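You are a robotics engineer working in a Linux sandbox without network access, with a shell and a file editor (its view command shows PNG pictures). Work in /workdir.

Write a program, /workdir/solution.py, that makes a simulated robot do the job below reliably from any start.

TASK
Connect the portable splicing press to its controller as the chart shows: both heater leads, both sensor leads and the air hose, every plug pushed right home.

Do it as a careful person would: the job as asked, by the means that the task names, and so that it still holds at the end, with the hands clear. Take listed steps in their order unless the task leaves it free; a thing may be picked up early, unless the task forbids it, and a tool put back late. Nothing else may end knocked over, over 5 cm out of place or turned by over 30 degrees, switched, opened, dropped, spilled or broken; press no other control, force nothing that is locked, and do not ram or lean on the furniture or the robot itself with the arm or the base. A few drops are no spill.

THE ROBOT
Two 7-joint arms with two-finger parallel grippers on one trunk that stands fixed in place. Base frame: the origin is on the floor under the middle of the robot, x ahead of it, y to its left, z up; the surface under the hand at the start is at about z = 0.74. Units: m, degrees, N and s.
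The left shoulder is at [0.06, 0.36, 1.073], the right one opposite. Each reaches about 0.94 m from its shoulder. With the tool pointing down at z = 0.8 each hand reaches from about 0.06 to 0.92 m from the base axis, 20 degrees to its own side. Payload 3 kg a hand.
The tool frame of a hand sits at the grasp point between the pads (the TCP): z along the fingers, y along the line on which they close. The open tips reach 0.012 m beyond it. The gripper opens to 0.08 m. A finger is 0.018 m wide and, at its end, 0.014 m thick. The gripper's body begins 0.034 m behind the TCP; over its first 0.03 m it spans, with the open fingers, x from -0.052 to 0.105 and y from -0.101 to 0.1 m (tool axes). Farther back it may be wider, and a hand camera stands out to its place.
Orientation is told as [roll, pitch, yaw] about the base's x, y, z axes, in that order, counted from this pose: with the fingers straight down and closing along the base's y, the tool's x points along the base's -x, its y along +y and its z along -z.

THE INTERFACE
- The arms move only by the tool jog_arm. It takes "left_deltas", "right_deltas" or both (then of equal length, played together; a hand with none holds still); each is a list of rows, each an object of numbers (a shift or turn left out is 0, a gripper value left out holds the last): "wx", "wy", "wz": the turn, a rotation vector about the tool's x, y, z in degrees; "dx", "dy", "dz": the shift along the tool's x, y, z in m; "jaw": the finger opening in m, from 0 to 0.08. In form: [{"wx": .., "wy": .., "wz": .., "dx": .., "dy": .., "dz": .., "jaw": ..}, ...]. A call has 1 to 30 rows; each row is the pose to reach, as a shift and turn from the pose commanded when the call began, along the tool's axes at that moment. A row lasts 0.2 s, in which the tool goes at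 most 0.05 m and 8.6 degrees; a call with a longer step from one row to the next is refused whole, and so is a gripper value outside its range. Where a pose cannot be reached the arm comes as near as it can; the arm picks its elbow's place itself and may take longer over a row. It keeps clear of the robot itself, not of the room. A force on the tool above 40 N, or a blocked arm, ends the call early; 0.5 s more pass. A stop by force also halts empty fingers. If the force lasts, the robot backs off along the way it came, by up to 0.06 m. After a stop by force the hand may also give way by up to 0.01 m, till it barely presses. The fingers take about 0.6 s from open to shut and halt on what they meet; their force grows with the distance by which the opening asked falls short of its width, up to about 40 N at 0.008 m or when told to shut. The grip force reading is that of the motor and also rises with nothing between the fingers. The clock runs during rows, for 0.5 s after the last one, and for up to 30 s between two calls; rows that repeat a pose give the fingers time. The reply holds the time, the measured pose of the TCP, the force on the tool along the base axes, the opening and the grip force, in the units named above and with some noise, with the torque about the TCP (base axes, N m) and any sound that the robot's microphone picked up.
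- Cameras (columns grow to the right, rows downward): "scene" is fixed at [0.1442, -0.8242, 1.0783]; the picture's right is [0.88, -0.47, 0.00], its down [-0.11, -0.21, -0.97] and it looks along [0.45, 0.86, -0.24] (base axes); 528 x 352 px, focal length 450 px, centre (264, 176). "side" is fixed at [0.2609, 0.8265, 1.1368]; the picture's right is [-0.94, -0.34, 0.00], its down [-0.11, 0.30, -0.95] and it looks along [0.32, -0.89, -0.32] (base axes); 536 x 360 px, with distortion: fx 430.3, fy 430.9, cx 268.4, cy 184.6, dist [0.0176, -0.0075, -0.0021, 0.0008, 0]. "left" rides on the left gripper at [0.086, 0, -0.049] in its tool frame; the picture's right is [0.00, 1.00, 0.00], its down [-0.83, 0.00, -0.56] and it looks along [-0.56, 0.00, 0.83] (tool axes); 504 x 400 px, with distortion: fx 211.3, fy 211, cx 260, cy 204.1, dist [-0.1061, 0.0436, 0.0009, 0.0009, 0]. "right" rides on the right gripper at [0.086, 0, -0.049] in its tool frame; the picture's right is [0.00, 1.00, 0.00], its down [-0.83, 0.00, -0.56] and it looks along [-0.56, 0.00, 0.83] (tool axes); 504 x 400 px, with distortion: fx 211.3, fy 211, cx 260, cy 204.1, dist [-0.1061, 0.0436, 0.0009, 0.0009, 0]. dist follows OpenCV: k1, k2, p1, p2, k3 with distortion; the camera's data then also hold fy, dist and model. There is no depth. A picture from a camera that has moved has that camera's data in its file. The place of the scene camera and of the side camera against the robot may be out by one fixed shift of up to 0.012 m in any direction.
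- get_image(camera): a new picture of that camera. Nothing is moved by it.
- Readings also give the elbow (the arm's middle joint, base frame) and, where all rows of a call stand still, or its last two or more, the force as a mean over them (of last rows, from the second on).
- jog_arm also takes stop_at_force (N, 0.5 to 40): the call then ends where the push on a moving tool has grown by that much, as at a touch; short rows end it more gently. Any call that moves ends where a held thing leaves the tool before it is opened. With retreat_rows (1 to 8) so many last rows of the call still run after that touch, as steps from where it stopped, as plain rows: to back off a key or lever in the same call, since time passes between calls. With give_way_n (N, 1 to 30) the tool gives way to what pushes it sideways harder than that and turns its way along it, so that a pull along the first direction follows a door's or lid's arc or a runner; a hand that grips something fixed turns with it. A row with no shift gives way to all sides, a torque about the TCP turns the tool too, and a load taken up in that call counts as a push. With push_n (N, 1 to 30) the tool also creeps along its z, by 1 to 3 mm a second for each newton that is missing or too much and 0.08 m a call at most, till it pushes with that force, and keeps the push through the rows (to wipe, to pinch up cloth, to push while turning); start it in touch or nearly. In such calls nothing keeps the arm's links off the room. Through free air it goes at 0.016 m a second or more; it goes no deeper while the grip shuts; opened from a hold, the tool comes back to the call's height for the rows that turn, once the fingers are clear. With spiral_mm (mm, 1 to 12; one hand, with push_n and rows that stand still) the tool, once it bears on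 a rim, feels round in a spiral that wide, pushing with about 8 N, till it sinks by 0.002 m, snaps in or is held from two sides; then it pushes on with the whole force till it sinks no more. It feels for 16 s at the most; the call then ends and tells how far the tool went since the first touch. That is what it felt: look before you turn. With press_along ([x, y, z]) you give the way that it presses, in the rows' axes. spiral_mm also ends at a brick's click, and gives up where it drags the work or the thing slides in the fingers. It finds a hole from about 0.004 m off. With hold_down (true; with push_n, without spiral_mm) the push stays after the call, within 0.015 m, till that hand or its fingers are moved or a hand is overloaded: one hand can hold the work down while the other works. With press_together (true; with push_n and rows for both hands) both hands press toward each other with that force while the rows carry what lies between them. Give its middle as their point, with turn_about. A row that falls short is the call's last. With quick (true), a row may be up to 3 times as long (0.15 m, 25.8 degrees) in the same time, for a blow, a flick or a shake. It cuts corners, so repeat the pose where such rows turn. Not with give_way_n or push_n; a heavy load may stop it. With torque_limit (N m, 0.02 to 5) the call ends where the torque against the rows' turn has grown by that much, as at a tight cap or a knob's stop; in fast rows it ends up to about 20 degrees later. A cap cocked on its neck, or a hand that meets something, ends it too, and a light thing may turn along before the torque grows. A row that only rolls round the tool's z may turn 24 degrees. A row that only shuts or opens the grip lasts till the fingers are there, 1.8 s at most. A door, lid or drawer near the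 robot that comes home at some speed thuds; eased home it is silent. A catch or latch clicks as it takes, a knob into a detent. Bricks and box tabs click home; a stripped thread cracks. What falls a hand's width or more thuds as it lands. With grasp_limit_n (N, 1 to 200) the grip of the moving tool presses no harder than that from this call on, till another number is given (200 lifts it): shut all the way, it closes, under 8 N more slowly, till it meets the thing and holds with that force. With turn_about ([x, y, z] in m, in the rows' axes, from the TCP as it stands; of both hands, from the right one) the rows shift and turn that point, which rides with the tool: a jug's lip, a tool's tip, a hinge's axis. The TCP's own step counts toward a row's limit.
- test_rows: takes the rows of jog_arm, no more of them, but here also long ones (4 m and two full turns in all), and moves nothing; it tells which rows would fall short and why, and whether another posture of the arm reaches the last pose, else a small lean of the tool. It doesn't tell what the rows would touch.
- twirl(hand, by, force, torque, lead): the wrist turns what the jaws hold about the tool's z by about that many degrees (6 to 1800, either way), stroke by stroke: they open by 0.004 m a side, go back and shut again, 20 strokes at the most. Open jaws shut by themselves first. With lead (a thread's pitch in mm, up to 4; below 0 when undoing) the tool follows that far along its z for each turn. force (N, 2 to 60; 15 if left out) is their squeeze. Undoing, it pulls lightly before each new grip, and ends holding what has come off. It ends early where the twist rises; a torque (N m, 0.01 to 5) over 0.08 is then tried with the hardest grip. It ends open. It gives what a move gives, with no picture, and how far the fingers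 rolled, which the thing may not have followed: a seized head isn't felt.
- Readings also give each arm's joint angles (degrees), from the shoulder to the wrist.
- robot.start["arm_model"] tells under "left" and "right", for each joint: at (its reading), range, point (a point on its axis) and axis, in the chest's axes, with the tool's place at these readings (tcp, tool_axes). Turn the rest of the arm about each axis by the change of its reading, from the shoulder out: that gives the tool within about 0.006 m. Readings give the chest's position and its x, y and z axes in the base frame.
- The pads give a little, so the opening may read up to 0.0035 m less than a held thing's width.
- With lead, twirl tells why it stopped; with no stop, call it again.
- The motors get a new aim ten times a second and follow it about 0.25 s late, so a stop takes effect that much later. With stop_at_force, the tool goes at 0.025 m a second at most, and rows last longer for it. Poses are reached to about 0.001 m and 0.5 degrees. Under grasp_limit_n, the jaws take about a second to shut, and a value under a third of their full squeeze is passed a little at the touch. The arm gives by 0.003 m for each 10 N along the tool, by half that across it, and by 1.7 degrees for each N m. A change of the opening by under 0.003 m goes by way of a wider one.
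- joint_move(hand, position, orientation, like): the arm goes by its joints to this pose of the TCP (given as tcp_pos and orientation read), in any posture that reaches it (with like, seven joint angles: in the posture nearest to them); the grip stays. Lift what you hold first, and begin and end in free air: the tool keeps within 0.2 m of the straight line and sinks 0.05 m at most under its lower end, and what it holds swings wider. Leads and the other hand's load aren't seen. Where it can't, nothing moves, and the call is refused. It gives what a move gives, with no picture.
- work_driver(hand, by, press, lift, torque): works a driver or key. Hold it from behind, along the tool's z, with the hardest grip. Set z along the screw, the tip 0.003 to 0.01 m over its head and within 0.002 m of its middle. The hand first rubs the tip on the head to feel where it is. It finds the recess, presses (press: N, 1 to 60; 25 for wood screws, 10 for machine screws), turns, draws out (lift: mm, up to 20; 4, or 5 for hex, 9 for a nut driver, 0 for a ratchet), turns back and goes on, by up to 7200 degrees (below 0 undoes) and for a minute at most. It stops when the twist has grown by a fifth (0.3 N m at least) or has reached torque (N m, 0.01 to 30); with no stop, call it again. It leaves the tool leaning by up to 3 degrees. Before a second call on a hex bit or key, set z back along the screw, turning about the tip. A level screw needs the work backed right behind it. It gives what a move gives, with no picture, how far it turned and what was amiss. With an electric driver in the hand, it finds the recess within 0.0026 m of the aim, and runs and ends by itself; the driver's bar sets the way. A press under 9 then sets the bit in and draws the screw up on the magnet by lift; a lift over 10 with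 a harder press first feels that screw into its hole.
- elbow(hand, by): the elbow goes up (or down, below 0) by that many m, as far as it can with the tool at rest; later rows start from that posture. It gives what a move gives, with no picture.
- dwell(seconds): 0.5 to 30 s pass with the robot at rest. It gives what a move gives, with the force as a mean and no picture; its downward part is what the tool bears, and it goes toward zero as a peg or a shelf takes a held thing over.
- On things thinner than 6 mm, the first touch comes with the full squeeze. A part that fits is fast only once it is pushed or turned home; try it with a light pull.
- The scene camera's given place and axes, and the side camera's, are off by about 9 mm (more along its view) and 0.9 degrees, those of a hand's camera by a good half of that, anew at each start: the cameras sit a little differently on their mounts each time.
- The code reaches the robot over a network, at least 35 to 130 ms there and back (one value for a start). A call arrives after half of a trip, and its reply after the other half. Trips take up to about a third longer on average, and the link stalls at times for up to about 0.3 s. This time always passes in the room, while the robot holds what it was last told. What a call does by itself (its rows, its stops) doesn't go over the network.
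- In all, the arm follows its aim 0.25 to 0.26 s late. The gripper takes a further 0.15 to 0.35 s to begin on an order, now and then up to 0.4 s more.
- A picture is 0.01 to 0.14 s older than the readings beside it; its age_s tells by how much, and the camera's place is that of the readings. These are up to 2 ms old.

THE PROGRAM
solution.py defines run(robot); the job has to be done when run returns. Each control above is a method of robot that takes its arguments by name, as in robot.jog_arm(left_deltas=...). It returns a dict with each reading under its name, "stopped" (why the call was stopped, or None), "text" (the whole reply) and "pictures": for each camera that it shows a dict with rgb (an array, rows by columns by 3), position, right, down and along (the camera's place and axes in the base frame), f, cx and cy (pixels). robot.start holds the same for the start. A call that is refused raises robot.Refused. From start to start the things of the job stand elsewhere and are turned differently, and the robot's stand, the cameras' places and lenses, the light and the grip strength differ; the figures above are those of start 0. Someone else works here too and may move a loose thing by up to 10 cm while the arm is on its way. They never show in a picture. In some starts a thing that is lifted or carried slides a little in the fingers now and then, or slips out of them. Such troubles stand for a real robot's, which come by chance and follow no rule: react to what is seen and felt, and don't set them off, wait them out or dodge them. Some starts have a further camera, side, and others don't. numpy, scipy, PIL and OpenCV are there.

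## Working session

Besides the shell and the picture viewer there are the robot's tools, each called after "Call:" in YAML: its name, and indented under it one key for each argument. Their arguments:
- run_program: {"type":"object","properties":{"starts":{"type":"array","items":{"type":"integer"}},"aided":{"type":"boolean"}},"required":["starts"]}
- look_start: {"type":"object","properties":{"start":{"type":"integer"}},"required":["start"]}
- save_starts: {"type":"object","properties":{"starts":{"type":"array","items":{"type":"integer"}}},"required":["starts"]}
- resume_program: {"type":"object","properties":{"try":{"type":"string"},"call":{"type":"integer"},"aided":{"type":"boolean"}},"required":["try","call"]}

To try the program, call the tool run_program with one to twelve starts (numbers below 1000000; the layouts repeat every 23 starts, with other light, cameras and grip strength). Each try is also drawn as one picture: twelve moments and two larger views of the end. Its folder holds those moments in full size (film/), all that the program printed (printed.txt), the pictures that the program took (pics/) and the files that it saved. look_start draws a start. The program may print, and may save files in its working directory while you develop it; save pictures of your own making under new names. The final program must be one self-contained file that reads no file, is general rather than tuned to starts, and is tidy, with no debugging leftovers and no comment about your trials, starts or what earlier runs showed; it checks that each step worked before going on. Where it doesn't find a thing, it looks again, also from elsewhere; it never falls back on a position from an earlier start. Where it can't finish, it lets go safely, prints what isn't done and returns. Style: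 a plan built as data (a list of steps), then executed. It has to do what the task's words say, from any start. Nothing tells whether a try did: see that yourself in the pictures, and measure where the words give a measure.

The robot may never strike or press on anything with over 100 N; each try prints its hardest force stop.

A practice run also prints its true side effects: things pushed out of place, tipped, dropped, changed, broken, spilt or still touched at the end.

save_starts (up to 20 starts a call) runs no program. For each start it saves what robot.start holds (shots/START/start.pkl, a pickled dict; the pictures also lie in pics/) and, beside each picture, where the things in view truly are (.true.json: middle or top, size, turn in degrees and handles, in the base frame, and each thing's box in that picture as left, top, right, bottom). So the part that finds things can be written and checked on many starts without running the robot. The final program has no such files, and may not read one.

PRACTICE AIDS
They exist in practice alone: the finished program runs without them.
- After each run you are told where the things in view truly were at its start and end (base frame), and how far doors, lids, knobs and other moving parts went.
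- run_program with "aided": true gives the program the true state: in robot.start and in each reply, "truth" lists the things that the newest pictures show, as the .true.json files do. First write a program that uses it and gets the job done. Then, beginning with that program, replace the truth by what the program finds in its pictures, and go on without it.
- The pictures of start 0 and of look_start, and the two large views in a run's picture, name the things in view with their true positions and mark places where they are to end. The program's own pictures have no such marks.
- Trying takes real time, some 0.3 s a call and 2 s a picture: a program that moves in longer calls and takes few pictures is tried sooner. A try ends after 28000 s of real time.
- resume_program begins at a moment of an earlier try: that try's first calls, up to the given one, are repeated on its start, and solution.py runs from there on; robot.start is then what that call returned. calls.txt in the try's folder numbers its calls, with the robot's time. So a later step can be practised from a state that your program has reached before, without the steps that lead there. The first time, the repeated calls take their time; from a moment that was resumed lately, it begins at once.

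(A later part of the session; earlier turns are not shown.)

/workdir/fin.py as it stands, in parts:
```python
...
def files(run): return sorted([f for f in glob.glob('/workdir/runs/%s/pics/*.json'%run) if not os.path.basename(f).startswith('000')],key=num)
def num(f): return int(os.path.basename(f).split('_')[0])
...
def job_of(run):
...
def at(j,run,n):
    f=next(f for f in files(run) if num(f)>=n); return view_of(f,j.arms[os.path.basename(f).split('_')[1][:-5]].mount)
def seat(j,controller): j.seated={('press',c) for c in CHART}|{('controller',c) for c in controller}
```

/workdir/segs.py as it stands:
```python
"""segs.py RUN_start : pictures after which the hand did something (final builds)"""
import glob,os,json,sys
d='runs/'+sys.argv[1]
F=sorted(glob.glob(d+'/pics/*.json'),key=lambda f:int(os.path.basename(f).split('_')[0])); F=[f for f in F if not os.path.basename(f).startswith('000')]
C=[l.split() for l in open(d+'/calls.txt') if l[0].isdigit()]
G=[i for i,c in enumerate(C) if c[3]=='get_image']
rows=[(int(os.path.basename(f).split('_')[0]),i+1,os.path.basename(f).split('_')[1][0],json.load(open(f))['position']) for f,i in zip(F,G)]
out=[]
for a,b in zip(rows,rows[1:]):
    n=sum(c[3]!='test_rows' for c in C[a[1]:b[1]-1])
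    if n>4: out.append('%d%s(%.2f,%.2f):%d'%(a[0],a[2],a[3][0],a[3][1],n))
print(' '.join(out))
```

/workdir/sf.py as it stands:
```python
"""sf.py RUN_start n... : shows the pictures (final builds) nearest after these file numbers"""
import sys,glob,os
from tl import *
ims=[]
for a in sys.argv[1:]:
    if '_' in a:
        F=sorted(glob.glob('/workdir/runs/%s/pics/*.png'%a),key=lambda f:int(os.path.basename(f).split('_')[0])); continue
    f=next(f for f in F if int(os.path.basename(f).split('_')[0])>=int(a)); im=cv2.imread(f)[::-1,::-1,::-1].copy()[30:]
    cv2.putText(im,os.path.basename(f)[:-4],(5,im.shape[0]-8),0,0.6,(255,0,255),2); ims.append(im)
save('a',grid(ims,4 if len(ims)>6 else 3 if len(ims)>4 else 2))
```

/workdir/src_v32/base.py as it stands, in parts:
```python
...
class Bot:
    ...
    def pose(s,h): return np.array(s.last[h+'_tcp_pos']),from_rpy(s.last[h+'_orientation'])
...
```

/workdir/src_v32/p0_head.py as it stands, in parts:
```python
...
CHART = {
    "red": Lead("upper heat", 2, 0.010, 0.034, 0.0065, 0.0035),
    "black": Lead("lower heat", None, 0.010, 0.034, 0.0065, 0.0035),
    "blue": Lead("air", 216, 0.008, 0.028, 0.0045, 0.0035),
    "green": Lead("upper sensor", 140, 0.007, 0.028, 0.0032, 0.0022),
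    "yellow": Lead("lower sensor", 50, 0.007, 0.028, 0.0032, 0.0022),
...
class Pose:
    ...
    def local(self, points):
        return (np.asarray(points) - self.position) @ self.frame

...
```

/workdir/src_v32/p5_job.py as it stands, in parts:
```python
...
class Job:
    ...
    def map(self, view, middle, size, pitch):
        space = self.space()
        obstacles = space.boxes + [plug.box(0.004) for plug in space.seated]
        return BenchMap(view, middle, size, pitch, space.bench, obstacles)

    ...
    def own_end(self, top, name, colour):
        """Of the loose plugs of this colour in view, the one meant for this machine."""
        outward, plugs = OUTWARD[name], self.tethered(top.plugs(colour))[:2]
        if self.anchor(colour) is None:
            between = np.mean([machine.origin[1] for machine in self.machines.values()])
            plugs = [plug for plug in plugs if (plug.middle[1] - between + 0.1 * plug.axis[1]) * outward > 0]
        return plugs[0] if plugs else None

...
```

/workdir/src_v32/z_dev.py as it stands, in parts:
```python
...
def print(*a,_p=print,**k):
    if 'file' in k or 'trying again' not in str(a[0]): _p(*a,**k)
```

Call:
run_program:
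  starts: [193,179,182,186,233,173,176,177,184,188,181,216]
  aided: false

```text
start 193: the program ran to its end; ended at 907 s after 400 calls; force stops 0; side effects: none; picture: runs/034_start193/film.png
truly, at the start (base frame, m): red heater lead middle [0.671, 0.007, 0.744]; red heater plug middle [0.651, 0.303, 0.75], turned 4.0 degrees; red heater plug middle [0.691, -0.289, 0.75], turned -176.0 degrees; black heater lead middle [0.588, 0.019, 0.744]; black heater plug middle [0.56, 0.314, 0.75], turned 6.0 degrees; black heater plug middle [0.615, -0.276, 0.75], turned -175.0 degrees; blue air hose middle [0.742, -0.001, 0.744]; blue air plug middle [0.725, 0.292, 0.748], turned -177.0 degrees; blue air plug middle [0.759, -0.294, 0.748], turned -177.0 degrees; green sensor lead middle [0.558, -0.148, 0.743]; green sensor plug middle [0.541, 0.144, 0.747], turned 9.0 degrees; green sensor plug middle [0.556, -0.442, 0.747], turned 179.0 degrees; yellow sensor lead middle [0.649, -0.077, 0.743]; yellow sensor plug middle [0.62, 0.215, 0.747], turned 6.0 degrees; yellow sensor plug middle [0.676, -0.369, 0.747], turned -175.0 degrees; press controller middle [0.873, -0.231, 0.806], turned -98.0 degrees
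truly, at the end (base frame, m): red heater lead middle [0.729, 0.03, 0.814]; red heater plug middle [0.745, 0.208, 0.84], turned -85.0 degrees; red heater plug middle [0.865, -0.125, 0.818], turned -169.0 degrees; black heater lead middle [0.745, -0.016, 0.85]; black heater plug middle [0.744, 0.158, 0.785], turned -88.0 degrees; black heater plug middle [0.858, -0.176, 0.818], turned 159.0 degrees; blue air hose middle [0.756, -0.048, 0.835]; blue air plug middle [0.746, 0.103, 0.88], turned -87.0 degrees; blue air plug middle [0.851, -0.228, 0.815], turned 62.0 degrees; green sensor lead middle [0.75, -0.105, 0.803]; green sensor plug middle [0.745, 0.048, 0.84], turned -89.0 degrees; green sensor plug middle [0.844, -0.279, 0.815], turned 134.0 degrees; yellow sensor lead middle [0.745, -0.155, 0.793]; yellow sensor plug middle [0.744, -0.001, 0.785], turned -93.0 degrees; yellow sensor plug middle [0.837, -0.331, 0.815], turned 157.0 degrees

start 179: the program ran to its end; ended at 1080 s after 493 calls; force stops 0; side effects: none; picture: runs/034_start179/film.png
truly, at the start (base frame, m): red heater lead middle [0.569, 0.048, 0.749]; red heater plug middle [0.629, 0.34, 0.75], turned -17.0 degrees; red heater plug middle [0.515, -0.244, 0.75], turned 170.0 degrees; black heater lead middle [0.496, 0.021, 0.744]; black heater plug middle [0.525, 0.316, 0.75], turned -6.0 degrees; black heater plug middle [0.467, -0.274, 0.75], turned 174.0 degrees; blue air hose middle [0.57, -0.108, 0.746]; blue air plug middle [0.57, 0.183, 0.748], turned 173.0 degrees; blue air plug middle [0.578, -0.399, 0.748], turned -6.0 degrees; green sensor lead middle [0.426, -0.155, 0.743]; green sensor plug middle [0.424, 0.138, 0.747], turned 0.0 degrees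; green sensor plug middle [0.428, -0.449, 0.747], turned -180.0 degrees; yellow sensor lead middle [0.564, -0.127, 0.743]; yellow sensor plug middle [0.666, 0.14, 0.747], turned -29.0 degrees; yellow sensor plug middle [0.52, -0.413, 0.747], turned 169.0 degrees; portable splicing press middle [0.739, 0.127, 0.824], turned -92.0 degrees
truly, at the end (base frame, m): red heater lead middle [0.597, 0.07, 0.826]; red heater plug middle [0.668, 0.235, 0.84], turned 89.0 degrees; red heater plug middle [0.69, -0.118, 0.818], turned -72.0 degrees; black heater lead middle [0.62, 0.011, 0.839]; black heater plug middle [0.666, 0.185, 0.785], turned -87.0 degrees; black heater plug middle [0.685, -0.17, 0.818], turned -165.0 degrees; blue air hose middle [0.616, -0.029, 0.837]; blue air plug middle [0.667, 0.13, 0.879], turned -89.0 degrees; blue air plug middle [0.679, -0.221, 0.815], turned 99.0 degrees; green sensor lead middle [0.609, -0.082, 0.803]; green sensor plug middle [0.665, 0.075, 0.84], turned 67.0 degrees; green sensor plug middle [0.673, -0.273, 0.815], turned 156.0 degrees; yellow sensor lead middle [0.625, -0.151, 0.802]; yellow sensor plug middle [0.663, 0.025, 0.785], turned -92.0 degrees; yellow sensor plug middle [0.668, -0.325, 0.815], turned -176.0 degrees
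the fingers missed the yellow plug; trying again
the fingers missed the yellow plug; trying again
the fingers missed the yellow plug; trying again

start 182: the program ran to its end; ended at 1130 s after 524 calls; force stops 0; side effects: none; picture: runs/034_start182/film.png
truly, at the start (base frame, m): red heater lead middle [0.586, 0.12, 0.746]; red heater plug middle [0.578, 0.416, 0.75], turned 1.0 degrees; red heater plug middle [0.585, -0.176, 0.75], turned -179.0 degrees; black heater lead middle [0.496, 0.123, 0.744]; black heater plug middle [0.503, 0.419, 0.75], turned -1.0 degrees; black heater plug middle [0.489, -0.174, 0.75], turned 179.0 degrees; blue air hose middle [0.652, 0.028, 0.744]; blue air plug middle [0.647, 0.322, 0.748], turned -179.0 degrees; blue air plug middle [0.657, -0.265, 0.748], turned -179.0 degrees; green sensor lead middle [0.438, 0.067, 0.743]; green sensor plug middle [0.442, 0.36, 0.747], turned -1.0 degrees; green sensor plug middle [0.434, -0.227, 0.747], turned 179.0 degrees; yellow sensor lead middle [0.586, 0.126, 0.743]; yellow sensor plug middle [0.625, 0.417, 0.747], turned -7.0 degrees; yellow sensor plug middle [0.549, -0.165, 0.747], turned 173.0 degrees; press controller middle [0.743, -0.076, 0.806], turned -87.0 degrees
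truly, at the end (base frame, m): red heater lead middle [0.636, 0.209, 0.815]; red heater plug middle [0.715, 0.376, 0.839], turned 77.0 degrees; red heater plug middle [0.716, 0.027, 0.818], turned -171.0 degrees; black heater lead middle [0.653, 0.154, 0.833]; black heater plug middle [0.705, 0.327, 0.785], turned -99.0 degrees; black heater plug middle [0.719, -0.025, 0.818], turned 169.0 degrees; blue air hose middle [0.654, 0.119, 0.828]; blue air plug middle [0.697, 0.273, 0.88], turned -19.0 degrees; blue air plug middle [0.721, -0.077, 0.815], turned 128.0 degrees; green sensor lead middle [0.639, 0.064, 0.814]; green sensor plug middle [0.686, 0.219, 0.84], turned -93.0 degrees; green sensor plug middle [0.724, -0.129, 0.815], turned 149.0 degrees; yellow sensor lead middle [0.661, 0.047, 0.824]; yellow sensor plug middle [0.675, 0.17, 0.785], turned -102.0 degrees; yellow sensor plug middle [0.726, -0.181, 0.815], turned 167.0 degrees

start 186: the program ran to its end; ended at 1177 s after 591 calls; force stops 1, the hardest at 40 N; side effects: none; picture: runs/034_start186/film.png
truly, at the start (base frame, m): red heater lead middle [0.553, 0.171, 0.745]; red heater plug middle [0.568, 0.467, 0.75], turned 175.0 degrees; red heater plug middle [0.545, -0.125, 0.75], turned -3.0 degrees; black heater lead middle [0.441, 0.111, 0.745]; black heater plug middle [0.447, 0.408, 0.75], turned -1.0 degrees; black heater plug middle [0.419, -0.184, 0.75], turned 174.0 degrees; blue air hose middle [0.579, 0.097, 0.745]; blue air plug middle [0.577, 0.391, 0.748], turned -180.0 degrees; blue air plug middle [0.579, -0.197, 0.748], turned -8.0 degrees; green sensor lead middle [0.422, -0.018, 0.743]; green sensor plug middle [0.383, 0.273, 0.747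], turned 8.0 degrees; green sensor plug middle [0.462, -0.308, 0.747], turned -177.0 degrees; yellow sensor lead middle [0.581, -0.06, 0.745]; yellow sensor plug middle [0.638, 0.142, 0.763], turned 65.0 degrees; yellow sensor plug middle [0.616, -0.348, 0.747], turned 6.0 degrees; portable splicing press middle [0.71, 0.277, 0.824], turned -89.0 degrees
truly, at the end (base frame, m): red heater lead middle [0.58, 0.21, 0.807]; red heater plug middle [0.632, 0.38, 0.84], turned -85.0 degrees; red heater plug middle [0.674, 0.044, 0.818], turned 116.0 degrees; black heater lead middle [0.606, 0.159, 0.831]; black heater plug middle [0.633, 0.33, 0.785], turned -88.0 degrees; black heater plug middle [0.675, -0.008, 0.818], turned 163.0 degrees; blue air hose middle [0.606, 0.123, 0.835]; blue air plug middle [0.637, 0.275, 0.88], turned -86.0 degrees; blue air plug middle [0.675, -0.06, 0.815], turned 105.0 degrees; green sensor lead middle [0.585, 0.066, 0.803]; green sensor plug middle [0.638, 0.22, 0.84], turned -80.0 degrees; green sensor plug middle [0.676, -0.112, 0.815], turned 162.0 degrees; yellow sensor lead middle [0.605, -0.002, 0.801]; yellow sensor plug middle [0.639, 0.17, 0.785], turned 91.0 degrees; yellow sensor plug middle [0.676, -0.164, 0.815], turned -164.0 degrees
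the fingers missed the yellow plug; trying again
there is no room to grip the yellow plug; trying again

start 233: the program ran to its end; ended at 987 s after 482 calls; force stops 0; side effects: none; picture: runs/034_start233/film.png
truly, at the start (base frame, m): red heater lead middle [0.609, 0.083, 0.744]; red heater plug middle [0.653, 0.376, 0.75], turned -9.0 degrees; red heater plug middle [0.564, -0.21, 0.75], turned 171.0 degrees; black heater lead middle [0.539, 0.078, 0.744]; black heater plug middle [0.578, 0.371, 0.75], turned -8.0 degrees; black heater plug middle [0.502, -0.217, 0.75], turned 173.0 degrees; blue air hose middle [0.755, -0.105, 0.744]; blue air plug middle [0.69, 0.181, 0.748], turned -167.0 degrees; blue air plug middle [0.82, -0.391, 0.748], turned -167.0 degrees; green sensor lead middle [0.466, 0.024, 0.743]; green sensor plug middle [0.495, 0.316, 0.747], turned -6.0 degrees; green sensor plug middle [0.436, -0.268, 0.747], turned 174.0 degrees; yellow sensor lead middle [0.505, -0.113, 0.745]; yellow sensor plug middle [0.659, 0.112, 0.747], turned 124.0 degrees; yellow sensor plug middle [0.437, -0.393, 0.747], turned -12.0 degrees; press controller middle [0.744, -0.146, 0.806], turned -85.0 degrees
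truly, at the end (base frame, m): red heater lead middle [0.639, 0.127, 0.807]; red heater plug middle [0.715, 0.28, 0.839], turned -85.0 degrees; red heater plug middle [0.712, -0.044, 0.818], turned 140.0 degrees; black heater lead middle [0.636, 0.075, 0.806]; black heater plug middle [0.715, 0.23, 0.785], turned -85.0 degrees; black heater plug middle [0.717, -0.096, 0.818], turned 173.0 degrees; blue air hose middle [0.657, 0.025, 0.851]; blue air plug middle [0.715, 0.175, 0.88], turned -88.0 degrees; blue air plug middle [0.722, -0.148, 0.815], turned 129.0 degrees; green sensor lead middle [0.646, -0.02, 0.805]; green sensor plug middle [0.713, 0.12, 0.84], turned 64.0 degrees; green sensor plug middle [0.727, -0.2, 0.815], turned 162.0 degrees; yellow sensor lead middle [0.644, -0.061, 0.793]; yellow sensor plug middle [0.711, 0.07, 0.785], turned -93.0 degrees; yellow sensor plug middle [0.732, -0.252, 0.815], turned 158.0 degrees

start 173: the program ran to its end; ended at 1155 s after 513 calls; force stops 1, the hardest at 40 N; side effects: none; picture: runs/034_start173/film.png
truly, at the start (base frame, m): red heater lead middle [0.612, 0.122, 0.744]; red heater plug middle [0.616, 0.418, 0.75], turned 179.0 degrees; red heater plug middle [0.607, -0.175, 0.75], turned 179.0 degrees; black heater lead middle [0.446, 0.059, 0.744]; black heater plug middle [0.451, 0.355, 0.75], turned -1.0 degrees; black heater plug middle [0.44, -0.237, 0.75], turned 179.0 degrees; blue air hose middle [0.512, -0.082, 0.745]; blue air plug middle [0.567, 0.207, 0.748], turned 175.0 degrees; blue air plug middle [0.448, -0.369, 0.748], turned -11.0 degrees; green sensor lead middle [0.536, 0.052, 0.744]; green sensor plug middle [0.505, 0.341, 0.747], turned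 3.0 degrees; green sensor plug middle [0.544, -0.238, 0.747], turned -179.0 degrees; yellow sensor lead middle [0.53, -0.032, 0.743]; yellow sensor plug middle [0.478, 0.251, 0.747], turned -169.0 degrees; yellow sensor plug middle [0.583, -0.314, 0.747], turned -1.0 degrees; portable splicing press middle [0.686, 0.168, 0.824], turned -85.0 degrees
truly, at the end (base frame, m): red heater lead middle [0.578, 0.09, 0.817]; red heater plug middle [0.602, 0.266, 0.84], turned -83.0 degrees; red heater plug middle [0.707, -0.061, 0.818], turned 160.0 degrees; black heater lead middle [0.589, 0.043, 0.828]; black heater plug middle [0.606, 0.216, 0.785], turned -84.0 degrees; black heater plug middle [0.711, -0.113, 0.818], turned 171.0 degrees; blue air hose middle [0.602, 0.003, 0.847]; blue air plug middle [0.614, 0.161, 0.88], turned -42.0 degrees; blue air plug middle [0.715, -0.164, 0.816], turned 142.0 degrees; green sensor lead middle [0.614, -0.039, 0.801]; green sensor plug middle [0.618, 0.107, 0.84], turned 92.0 degrees; green sensor plug middle [0.72, -0.216, 0.815], turned 164.0 degrees; yellow sensor lead middle [0.612, -0.088, 0.792]; yellow sensor plug middle [0.623, 0.057, 0.785], turned -85.0 degrees; yellow sensor plug middle [0.724, -0.268, 0.815], turned 170.0 degrees

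start 176: the program ran to its end; ended at 1007 s after 466 calls; force stops 0; side effects: none; picture: runs/034_start176/film.png
truly, at the start (base frame, m): red heater lead middle [0.583, 0.105, 0.744]; red heater plug middle [0.592, 0.402, 0.75], turned -2.0 degrees; red heater plug middle [0.574, -0.191, 0.75], turned 178.0 degrees; black heater lead middle [0.505, 0.117, 0.745]; black heater plug middle [0.515, 0.413, 0.75], turned 179.0 degrees; black heater plug middle [0.512, -0.18, 0.75], turned 3.0 degrees; blue air hose middle [0.676, -0.037, 0.744]; blue air plug middle [0.614, 0.25, 0.748], turned -168.0 degrees; blue air plug middle [0.736, -0.324, 0.75], turned 75.0 degrees; green sensor lead middle [0.532, -0.069, 0.743]; green sensor plug middle [0.519, 0.222, 0.747], turned -6.0 degrees; green sensor plug middle [0.549, -0.36, 0.747], turned -177.0 degrees; yellow sensor lead middle [0.54, 0.025, 0.744]; yellow sensor plug middle [0.539, 0.316, 0.747], turned -178.0 degrees; yellow sensor plug middle [0.53, -0.267, 0.747], turned -3.0 degrees; press controller middle [0.748, -0.135, 0.806], turned -94.0 degrees
truly, at the end (base frame, m): red heater lead middle [0.628, 0.142, 0.821]; red heater plug middle [0.677, 0.323, 0.84], turned -85.0 degrees; red heater plug middle [0.735, -0.03, 0.818], turned 176.0 degrees; black heater lead middle [0.651, 0.091, 0.847]; black heater plug middle [0.678, 0.273, 0.785], turned -83.0 degrees; black heater plug middle [0.73, -0.082, 0.818], turned -175.0 degrees; blue air hose middle [0.65, 0.056, 0.834]; blue air plug middle [0.684, 0.218, 0.88], turned -86.0 degrees; blue air plug middle [0.726, -0.133, 0.815], turned 81.0 degrees; green sensor lead middle [0.637, -0.007, 0.797]; green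 sensor plug middle [0.687, 0.163, 0.84], turned 72.0 degrees; green sensor plug middle [0.723, -0.185, 0.815], turned 160.0 degrees; yellow sensor lead middle [0.645, -0.034, 0.798]; yellow sensor plug middle [0.689, 0.113, 0.785], turned 92.0 degrees; yellow sensor plug middle [0.718, -0.237, 0.815], turned 160.0 degrees
the fingers did not get down round the blue plug; trying again
the hand met something on its way; trying again

start 177: the program ran to its end; ended at 2407 s after 1498 calls; force stops 0; side effects: none; picture: runs/034_start177/film.png
truly, at the start (base frame, m): red heater lead middle [0.617, 0.055, 0.747]; red heater plug middle [0.627, 0.351, 0.75], turned -2.0 degrees; red heater plug middle [0.569, -0.235, 0.75], turned 162.0 degrees; black heater lead middle [0.595, -0.074, 0.745]; black heater plug middle [0.546, 0.219, 0.75], turned -171.0 degrees; black heater plug middle [0.64, -0.367, 0.75], turned 6.0 degrees; blue air hose middle [0.73, -0.123, 0.744]; blue air plug middle [0.669, 0.165, 0.748], turned -168.0 degrees; blue air plug middle [0.791, -0.41, 0.748], turned -168.0 degrees; green sensor lead middle [0.481, 0.039, 0.743]; green sensor plug middle [0.48, 0.332, 0.747], turned 0.0 degrees; green sensor plug middle [0.482, -0.255, 0.747], turned -180.0 degrees; yellow sensor lead middle [0.589, -0.074, 0.743]; yellow sensor plug middle [0.584, 0.219, 0.747], turned 1.0 degrees; yellow sensor plug middle [0.593, -0.368, 0.747], turned -179.0 degrees; portable splicing press middle [0.818, 0.197, 0.824], turned -78.0 degrees
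truly, at the end (base frame, m): red heater lead middle [0.7, 0.114, 0.796]; red heater plug middle [0.722, 0.283, 0.84], turned -71.0 degrees; red heater plug middle [0.812, -0.021, 0.818], turned 163.0 degrees; black heater lead middle [0.72, 0.077, 0.807]; black heater plug middle [0.732, 0.235, 0.785], turned 96.0 degrees; black heater plug middle [0.804, -0.073, 0.818], turned 173.0 degrees; blue air hose middle [0.631, 0.098, 0.783]; blue air plug middle [0.746, 0.182, 0.88], turned 94.0 degrees; blue air plug middle [0.729, 0.083, 0.756], turned 147.0 degrees; green sensor lead middle [0.705, -0.011, 0.803]; green sensor plug middle [0.758, 0.128, 0.84], turned 100.0 degrees; green sensor plug middle [0.787, -0.176, 0.815], turned -172.0 degrees; yellow sensor lead middle [0.692, -0.074, 0.797]; yellow sensor plug middle [0.768, 0.079, 0.785], turned -81.0 degrees; yellow sensor plug middle [0.779, -0.227, 0.815], turned 154.0 degrees
the fingers did not get down round the blue plug; trying again
the fingers did not get down round the blue plug; trying again
the fingers did not get down round the blue plug; trying again
there is no room to grip the blue plug; trying again
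the fingers did not get down round the blue plug; trying again
the fingers missed the blue plug; trying again
the fingers missed the blue plug; trying again
the fingers missed the blue plug; trying again
the blue plug is not where it was; trying again
the blue plug is not where it was; trying again
the blue plug is not where it was; trying again
the blue plug is not where it was; trying again
the blue plug is not where it was; trying again
the blue plug is not where it was; trying again
the blue plug is not where it was; trying again
connect: the blue plug would not go into the controller
the fingers missed the blue plug; trying again
the blue plug is not where it was; trying again
the blue plug is not where it was; trying again
the blue plug is not where it was; trying again
the blue plug is not where it was; trying again
the blue plug is not where it was; trying again
the blue plug is not where it was; trying again
the blue plug is not where it was; trying again
the blue plug is not where it was; trying again
connect: the blue plug would not go into the controller
the blue plug is not where it was; trying again
the blue plug is not where it was; trying again
the blue plug is not where it was; trying again
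the blue plug is not where it was; trying again
the blue plug is not where it was; trying again
the blue plug is not where it was; trying again
the blue plug is not where it was; trying again
the blue plug is not where it was; trying again
the blue plug is not where it was; trying again
connect: the blue plug would not go into the controller
Not done: the blue plug is not in the controller's air socket.

start 184: the program ran to its end; ended at 979 s after 459 calls; force stops 0; side effects: none; picture: runs/034_start184/film.png
truly, at the start (base frame, m): red heater lead middle [0.647, 0.095, 0.749]; red heater plug middle [0.655, 0.388, 0.75], turned 7.0 degrees; red heater plug middle [0.579, -0.192, 0.75], turned 163.0 degrees; black heater lead middle [0.499, 0.056, 0.745]; black heater plug middle [0.488, 0.353, 0.75], turned 2.0 degrees; black heater plug middle [0.508, -0.24, 0.75], turned -173.0 degrees; blue air hose middle [0.618, -0.013, 0.744]; blue air plug middle [0.602, 0.276, 0.748], turned -8.0 degrees; blue air plug middle [0.633, -0.302, 0.748], turned -6.0 degrees; green sensor lead middle [0.501, -0.137, 0.743]; green sensor plug middle [0.445, 0.151, 0.747], turned 11.0 degrees; green sensor plug middle [0.557, -0.425, 0.747], turned -169.0 degrees; yellow sensor lead middle [0.588, -0.138, 0.743]; yellow sensor plug middle [0.536, 0.151, 0.747], turned 10.0 degrees; yellow sensor plug middle [0.638, -0.427, 0.747], turned -170.0 degrees; portable splicing press middle [0.74, 0.147, 0.824], turned -100.0 degrees
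truly, at the end (base frame, m): red heater lead middle [0.627, 0.092, 0.815]; red heater plug middle [0.684, 0.263, 0.84], turned -100.0 degrees; red heater plug middle [0.715, -0.091, 0.818], turned 107.0 degrees; black heater lead middle [0.639, 0.039, 0.832]; black heater plug middle [0.675, 0.214, 0.785], turned -97.0 degrees; black heater plug middle [0.716, -0.143, 0.818], turned 154.0 degrees; blue air hose middle [0.634, -0.003, 0.843]; blue air plug middle [0.668, 0.159, 0.879], turned 60.0 degrees; blue air plug middle [0.717, -0.195, 0.815], turned 138.0 degrees; green sensor lead middle [0.623, -0.064, 0.8]; green sensor plug middle [0.659, 0.105, 0.84], turned -97.0 degrees; green sensor plug middle [0.718, -0.247, 0.815], turned 126.0 degrees; yellow sensor lead middle [0.642, -0.117, 0.802]; yellow sensor plug middle [0.65, 0.056, 0.785], turned -100.0 degrees; yellow sensor plug middle [0.719, -0.299, 0.815], turned 179.0 degrees

start 188: the program ran to its end; ended at 1276 s after 620 calls; force stops 0; side effects: none; picture: runs/034_start188/film.png
truly, at the start (base frame, m): red heater lead middle [0.708, 0.141, 0.746]; red heater plug middle [0.698, 0.435, 0.75], turned -1.0 degrees; red heater plug middle [0.672, -0.147, 0.75], turned 163.0 degrees; black heater lead middle [0.585, 0.086, 0.745]; black heater plug middle [0.605, 0.381, 0.75], turned -5.0 degrees; black heater plug middle [0.595, -0.21, 0.75], turned -171.0 degrees; blue air hose middle [0.721, -0.002, 0.747]; blue air plug middle [0.712, 0.29, 0.748], turned -170.0 degrees; blue air plug middle [0.684, -0.291, 0.748], turned -13.0 degrees; green sensor lead middle [0.597, 0.195, 0.743]; green sensor plug middle [0.575, 0.483, 0.747], turned -176.0 degrees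; green sensor plug middle [0.62, -0.093, 0.747], turned -8.0 degrees; yellow sensor lead middle [0.673, 0.023, 0.743]; yellow sensor plug middle [0.621, 0.308, 0.747], turned 5.0 degrees; yellow sensor plug middle [0.731, -0.261, 0.747], turned 178.0 degrees; portable splicing press middle [0.833, 0.244, 0.824], turned -97.0 degrees
truly, at the end (base frame, m): red heater lead middle [0.705, 0.18, 0.821]; red heater plug middle [0.772, 0.357, 0.84], turned -97.0 degrees; red heater plug middle [0.811, 0.01, 0.818], turned 104.0 degrees; black heater lead middle [0.728, 0.142, 0.825]; black heater plug middle [0.765, 0.308, 0.785], turned -88.0 degrees; black heater plug middle [0.815, -0.042, 0.818], turned -160.0 degrees; blue air hose middle [0.733, 0.099, 0.837]; blue air plug middle [0.761, 0.253, 0.879], turned -79.0 degrees; blue air plug middle [0.819, -0.093, 0.815], turned 166.0 degrees; green sensor lead middle [0.73, 0.035, 0.804]; green sensor plug middle [0.754, 0.198, 0.84], turned -94.0 degrees; green sensor plug middle [0.823, -0.145, 0.815], turned 145.0 degrees; yellow sensor lead middle [0.725, -0.009, 0.796]; yellow sensor plug middle [0.748, 0.149, 0.785], turned 91.0 degrees; yellow sensor plug middle [0.826, -0.197, 0.815], turned 174.0 degrees
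the fingers missed the blue plug; trying again
the fingers missed the blue plug; trying again
the fingers did not get down round the red plug; trying again

start 181: the program ran to its end; ended at 1020 s after 468 calls; force stops 0; side effects: none; picture: runs/034_start181/film.png
truly, at the start (base frame, m): red heater lead middle [0.575, 0.107, 0.744]; red heater plug middle [0.57, 0.404, 0.75], turned 1.0 degrees; red heater plug middle [0.58, -0.189, 0.75], turned -179.0 degrees; black heater lead middle [0.495, 0.127, 0.744]; black heater plug middle [0.49, 0.423, 0.75], turned 1.0 degrees; black heater plug middle [0.499, -0.17, 0.75], turned -179.0 degrees; blue air hose middle [0.62, 0.011, 0.745]; blue air plug middle [0.629, 0.303, 0.748], turned 179.0 degrees; blue air plug middle [0.64, -0.282, 0.748], turned 3.0 degrees; green sensor lead middle [0.427, -0.026, 0.743]; green sensor plug middle [0.425, 0.268, 0.747], turned 0.0 degrees; green sensor plug middle [0.428, -0.319, 0.747], turned -180.0 degrees; yellow sensor lead middle [0.634, -0.081, 0.743]; yellow sensor plug middle [0.686, 0.207, 0.747], turned -10.0 degrees; yellow sensor plug middle [0.587, -0.368, 0.747], turned -179.0 degrees; portable splicing press middle [0.786, 0.192, 0.824], turned -94.0 degrees
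truly, at the end (base frame, m): red heater lead middle [0.643, 0.133, 0.823]; red heater plug middle [0.718, 0.302, 0.84], turned -89.0 degrees; red heater plug middle [0.725, -0.052, 0.818], turned 140.0 degrees; black heater lead middle [0.662, 0.08, 0.827]; black heater plug middle [0.714, 0.252, 0.785], turned -91.0 degrees; black heater plug middle [0.722, -0.104, 0.818], turned 173.0 degrees; blue air hose middle [0.658, 0.037, 0.839]; blue air plug middle [0.713, 0.197, 0.88], turned 81.0 degrees; blue air plug middle [0.72, -0.156, 0.815], turned 127.0 degrees; green sensor lead middle [0.65, -0.015, 0.803]; green sensor plug middle [0.709, 0.142, 0.84], turned -47.0 degrees; green sensor plug middle [0.717, -0.208, 0.815], turned 162.0 degrees; yellow sensor lead middle [0.666, -0.075, 0.802]; yellow sensor plug middle [0.706, 0.093, 0.785], turned -89.0 degrees; yellow sensor plug middle [0.715, -0.26, 0.815], turned -77.0 degrees

start 216: the program ran to its end; ended at 1035 s after 459 calls; force stops 0; side effects: none; picture: runs/034_start216/film.png
truly, at the start (base frame, m): red heater lead middle [0.671, 0.007, 0.744]; red heater plug middle [0.651, 0.303, 0.75], turned 4.0 degrees; red heater plug middle [0.691, -0.289, 0.75], turned -176.0 degrees; black heater lead middle [0.588, 0.019, 0.744]; black heater plug middle [0.56, 0.314, 0.75], turned 6.0 degrees; black heater plug middle [0.615, -0.276, 0.75], turned -175.0 degrees; blue air hose middle [0.742, -0.001, 0.744]; blue air plug middle [0.725, 0.292, 0.748], turned -177.0 degrees; blue air plug middle [0.759, -0.294, 0.748], turned -177.0 degrees; green sensor lead middle [0.558, -0.148, 0.743]; green sensor plug middle [0.541, 0.144, 0.747], turned 9.0 degrees;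 green sensor plug middle [0.556, -0.442, 0.747], turned 179.0 degrees; yellow sensor lead middle [0.649, -0.077, 0.743]; yellow sensor plug middle [0.62, 0.215, 0.747], turned 6.0 degrees; yellow sensor plug middle [0.676, -0.369, 0.747], turned -175.0 degrees; portable splicing press middle [0.819, 0.102, 0.824], turned -91.0 degrees
truly, at the end (base frame, m): red heater lead middle [0.729, 0.032, 0.813]; red heater plug middle [0.745, 0.208, 0.84], turned -88.0 degrees; red heater plug middle [0.864, -0.124, 0.818], turned 159.0 degrees; black heater lead middle [0.755, -0.017, 0.832]; black heater plug middle [0.745, 0.158, 0.785], turned -89.0 degrees; black heater plug middle [0.858, -0.176, 0.818], turned 158.0 degrees; blue air hose middle [0.754, -0.046, 0.833]; blue air plug middle [0.746, 0.103, 0.88], turned -87.0 degrees; blue air plug middle [0.851, -0.227, 0.815], turned 68.0 degrees; green sensor lead middle [0.75, -0.106, 0.803]; green sensor plug middle [0.745, 0.048, 0.84], turned -89.0 degrees; green sensor plug middle [0.843, -0.279, 0.815], turned 132.0 degrees; yellow sensor lead middle [0.742, -0.155, 0.795]; yellow sensor plug middle [0.744, -0.002, 0.785], turned -90.0 degrees; yellow sensor plug middle [0.836, -0.331, 0.815], turned 160.0 degrees
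the fingers missed the blue plug; trying again
```

```bash
cd /workdir; python segs.py 034_start177 | cut -c1-900; python - <<'EOF'
import glob,os,json
F=sorted(glob.glob('/workdir/runs/034_start177/pics/*.json'),key=lambda f:int(os.path.basename(f).split('_')[0]))
print(' '.join(os.path.basename(f)[:-5].replace('_right','r').replace('_left','l') for f in F[:130]))
EOF
```

```text
48l(0.63,0.15):24 104l(0.58,0.22):14 133l(0.51,0.17):17 163l(0.48,0.33):19 194l(0.54,0.22):10 214l(0.54,0.22):15 240l(0.47,0.45):19 270l(0.59,0.35):18 300r(0.57,-0.22):17 330r(0.68,-0.03):10 351r(0.68,-0.03):8 370r(0.69,-0.02):8 390r(0.69,-0.02):7 406r(0.62,-0.28):19 437r(0.69,-0.01):10 504r(0.72,-0.04):10 525r(0.68,-0.01):15 557r(0.67,0.13):11 592r(0.61,0.17):12 621r(0.70,0.16):12 686r(0.59,0.16):12 904r(0.48,-0.22):18 932r(0.59,-0.35):21 989r(0.61,-0.19):12
000l 000_scene 000_side 000r 002r 005r 007r 010r 012r 015l 017l 020l 022l 024l 027l 030l 034r 041l 045l 048l 083r 084r 087r 089r 091r 094r 097l 101l 104l 126l 129l 133l 157l 160l 163l 188l 191l 194l 207l 211l 214l 234l 237l 240l 264l 267l 270l 293r 297r 300r 321r 326r 330r 343r 347r 351r 362r 366r 370r 381r 385r 390r 399r 402r 406r 429r 433r 437r 450r 452r 454r 456r 460r 464r 495r 499r 504r 517r 521r 525r 545r 547r 549r 553r 557r 575r 577r 579r 581r 585r 592r 607r 609r 611r 615r 621r 636r 638r 640r 642r 649r 657r 663r 667r 669r 671r 673r 678r 686r 703r 705r 707r 709r 715r 723r 729r 733r 735r 737r 739r 741r 743r 745r 752r 760r 766r 770r 772r 774r 776r
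```

```bash
cd /workdir; python sf.py 034_start177 97 293 321 330 429 495 517 525 545 557 592 636
```

```text
(no output)
```

View /workdir/v/a.png

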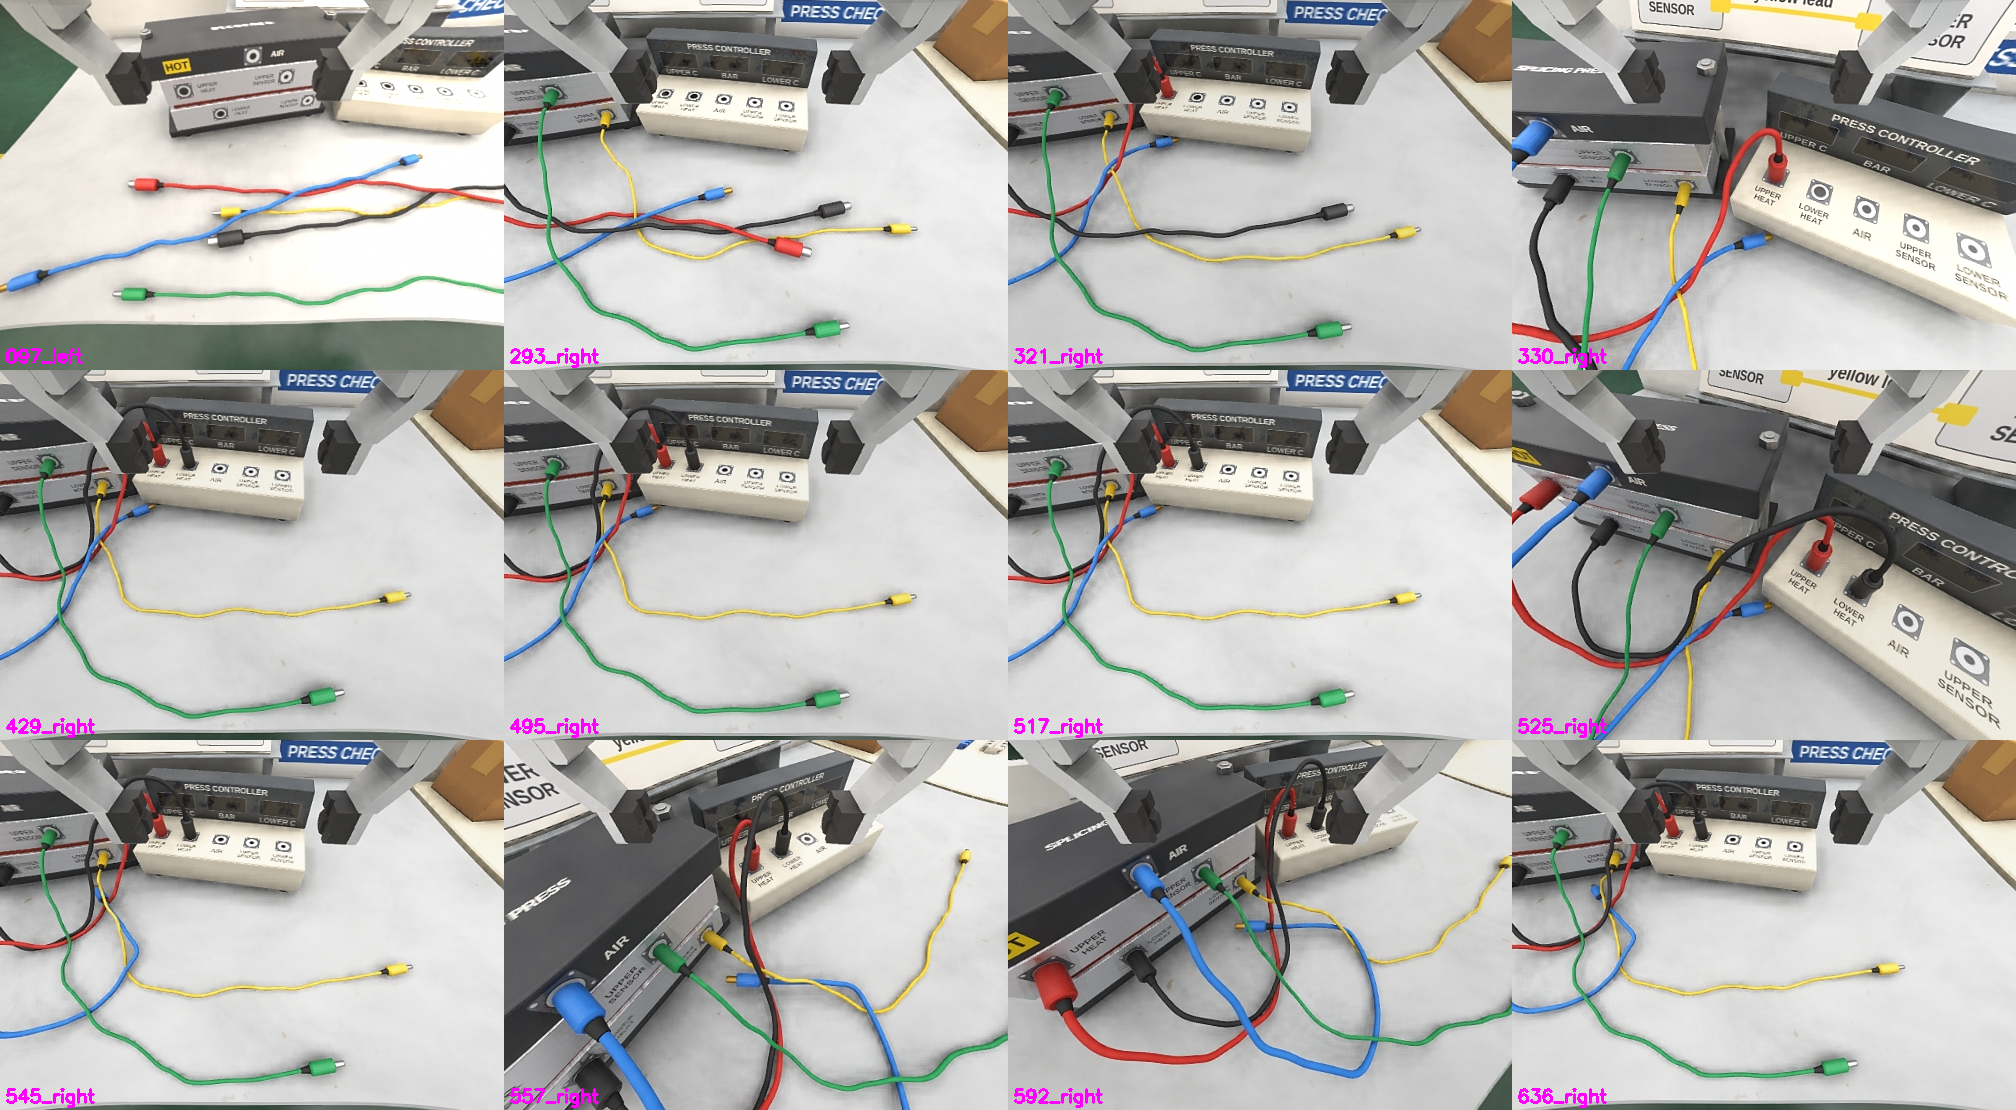

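```bash
cd /workdir; cat > chk7.py <<'EOF'
from fin import *
import sys
from multiprocessing import Pool
def one(d):
    run=os.path.basename(d)
    try:
        j=job_of(run); F=files(run); m=j.machines['controller']; out=''
        # first right-hand overview after the last left-hand close picture of the press phase
        L=[k for k,f in enumerate(F) if 'left' in f]; R=[k for k,f in enumerate(F) if 'right' in f]
        k=next(k for k in R if sum(l<k for l in L)>=20 and k-1 in L and k+1 in R and k+2 in R and k+3 in R and k+4 in R and k+5 in R and k+6 in R and k+7 in R)
        seat(j,[])
        for kk in (k,):
            v=at(j,run,num(F[kk])); top=j.map(v, v.eye + [0.19, 0, 0], (0.56, 0.72), 0.001)
            for c in CHART:
                p=j.own_end(top,'controller',c)
                out+=' %s'%c[:3]+('(%4d,%4d)'%tuple(m.pose.local(p.middle)[:2]*1e3) if p else '    none   ')
        return '%s %4d'%(run[4:].replace('start',''),num(F[k]))+' L%2d'%(int(run[9:])%23)+out
    except Exception as e: return run+' '+repr(e)[:40]
D=sorted(glob.glob('/workdir/runs/03[234]_start*'),key=lambda d:int(d.split('start')[1])%23)
with Pool(2) as p:
    for s in p.map(one,D): print(s)
EOF
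time timeout 400 python chk7.py
```

```text
184  251 L 0 red(-156,  56) bla(-212, -48) blu( -85, -47) gre(-174,-188) yel( -85,-221)
161  253 L 0 red(-152,  27) bla(-207, -39) blu( -80, -25) gre(-171,-193) yel( -86,-223)
162  258 L 1 red(-190, -44) bla(-240, -98) blu(-138,-119) gre(-311,-201) yel(-253,-282)
186  383 L 2 red(-138, -51) bla(-249,-102) blu(-101, -86) gre(-223,-193) yel( -64,-272)
163  417 L 2 red(-137, -47) bla(-240,-102) blu(-113, -67) gre(-223,-192) yel( -67,-252)
210  336 L 3 red(-161, -10) bla(-224, -43) blu(-165,-123) gre(-296, -83) yel(-302,-193)
233  341 L 3 red(-163, -11) bla(-224, -41) blu(-214,-108) gre(-296, -83) yel(-304,-200)
187  388 L 3 red(-169, -21) bla(-273,  25) blu(-159,-121) gre(-294, -79) yel(-299,-177)
165  307 L 4 red(-200, 104) bla(-237, -40) blu(-161, -31) gre(-202,  25) yel(-100,-156)
188  342 L 4 red(-178,  21) bla(-243, -37) blu(-144, -79) gre(-203,  18) yel( -98,-157)
166  261 L 5 red(-146,-102) bla(-204,-171) blu( -79,-161) gre(-203,-267) yel(-152,-253)
167  263 L 6 red(-168, -30) bla(-193, -30) blu(-104, -82) gre(-312,-103) yel(-272,-141)
168  269 L 7 red(-115, -77) bla(-236,-136) blu(-142, -54) gre(-259,-189) yel(-174,-150)
169  325 L 8 red(-150,  12) bla(-142, -95) blu(-111,-132) gre(-274, -96) yel(-155,-222)
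216  267 L 9 red(-166, -29) bla(-224, -89) blu(-122,  51) gre(-266,-239) yel(-148,-206)
193  221 L 9 red(-157, -51) bla(-228, -74) blu(-132,  68) gre(-265,-242) yel(-147,-208)
170  248 L 9 red(-155, -54) bla(-228, -75) blu(-134,  72) gre(-265,-247) yel(-144,-210)
171  236 L10 red(-144, -77) bla(-209,-133) blu( -91, -92) gre(-272,-171) yel(-168,-182)
172  243 L11 red(-197,  -6) bla(-149, -68) blu(-167,  25) gre    none    yel(-275,-103)
173  268 L12 red(-118,  47) bla(-279, -48) blu(-266,-125) gre(-177, -38) yel(-142,-138)
150  280 L12 red(-115,  48) bla(-282, -49) blu(-269,-135) gre(-178, -42) yel(-143,-137)
151  335 L13 red(-152,  47) bla(-190, -47) blu( -91,  13) gre(-285, -24) yel(-236,-174)
152  256 L14 red(-153, -66) bla(-220,-115) blu(-203,-144) gre(-282,-113) yel( -91,-265)
153  330 L15 red(-185, -49) bla(-213, -95) blu(-176,-118) gre(-136,-203) yel(-210,-185)
176  363 L15 red(-193, -43) bla(-298,-100) blu(-192,-102) gre(-157,-201) yel(-206,-151)
154  322 L16 red(-209,-122) bla(-145,-184) blu(-121,  31) gre(-292,-165) yel(-175,-195)
177  293 L16 red(-207,-125) bla(-147,-184) blu(-147, -13) gre(-290,-174) yel(-161,-279)
155  264 L17 red(-286,  32) bla(-258,-137) blu(-155,-101) gre(-298,-190) yel(-202,-158)
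156  515 L18 red(-176, -21) bla(-206, -80) blu(-110,-123) gre(-233,-197) yel(-139,-260)
179  362 L18 red(-189, -16) bla(-204, -77) blu(-113, -96) gre(-233,-188) yel(-132,-224)
157  267 L19 red(-144, -57) bla(-217,-168) blu( -97,-115) gre(-285, -91) yel(-196,-270)
158  335 L20 red(-151, -16) bla(-217, -30) blu( -98, -95) gre(-286,-154) yel(-119,-192)
181  285 L20 red(-145, -14) bla(-219, -70) blu( -99, -45) gre(-287,-155) yel(-120,-186)
182  265 L21 red(-153,   2) bla(-239, -51) blu(-113, -21) gre(-295,-123) yel(-177, -68)
159  261 L21 red(-151,   1) bla(-241, -45) blu(-122,   2) gre(-297,-126) yel(-168, -38)
160  299 L22 red(-173,  72) bla(-256, -84) blu( -93, -43) gre(-280,-157) yel(-192,-108)
real	1m41.826s
user	3m2.386s
sys	0m4.454s
```

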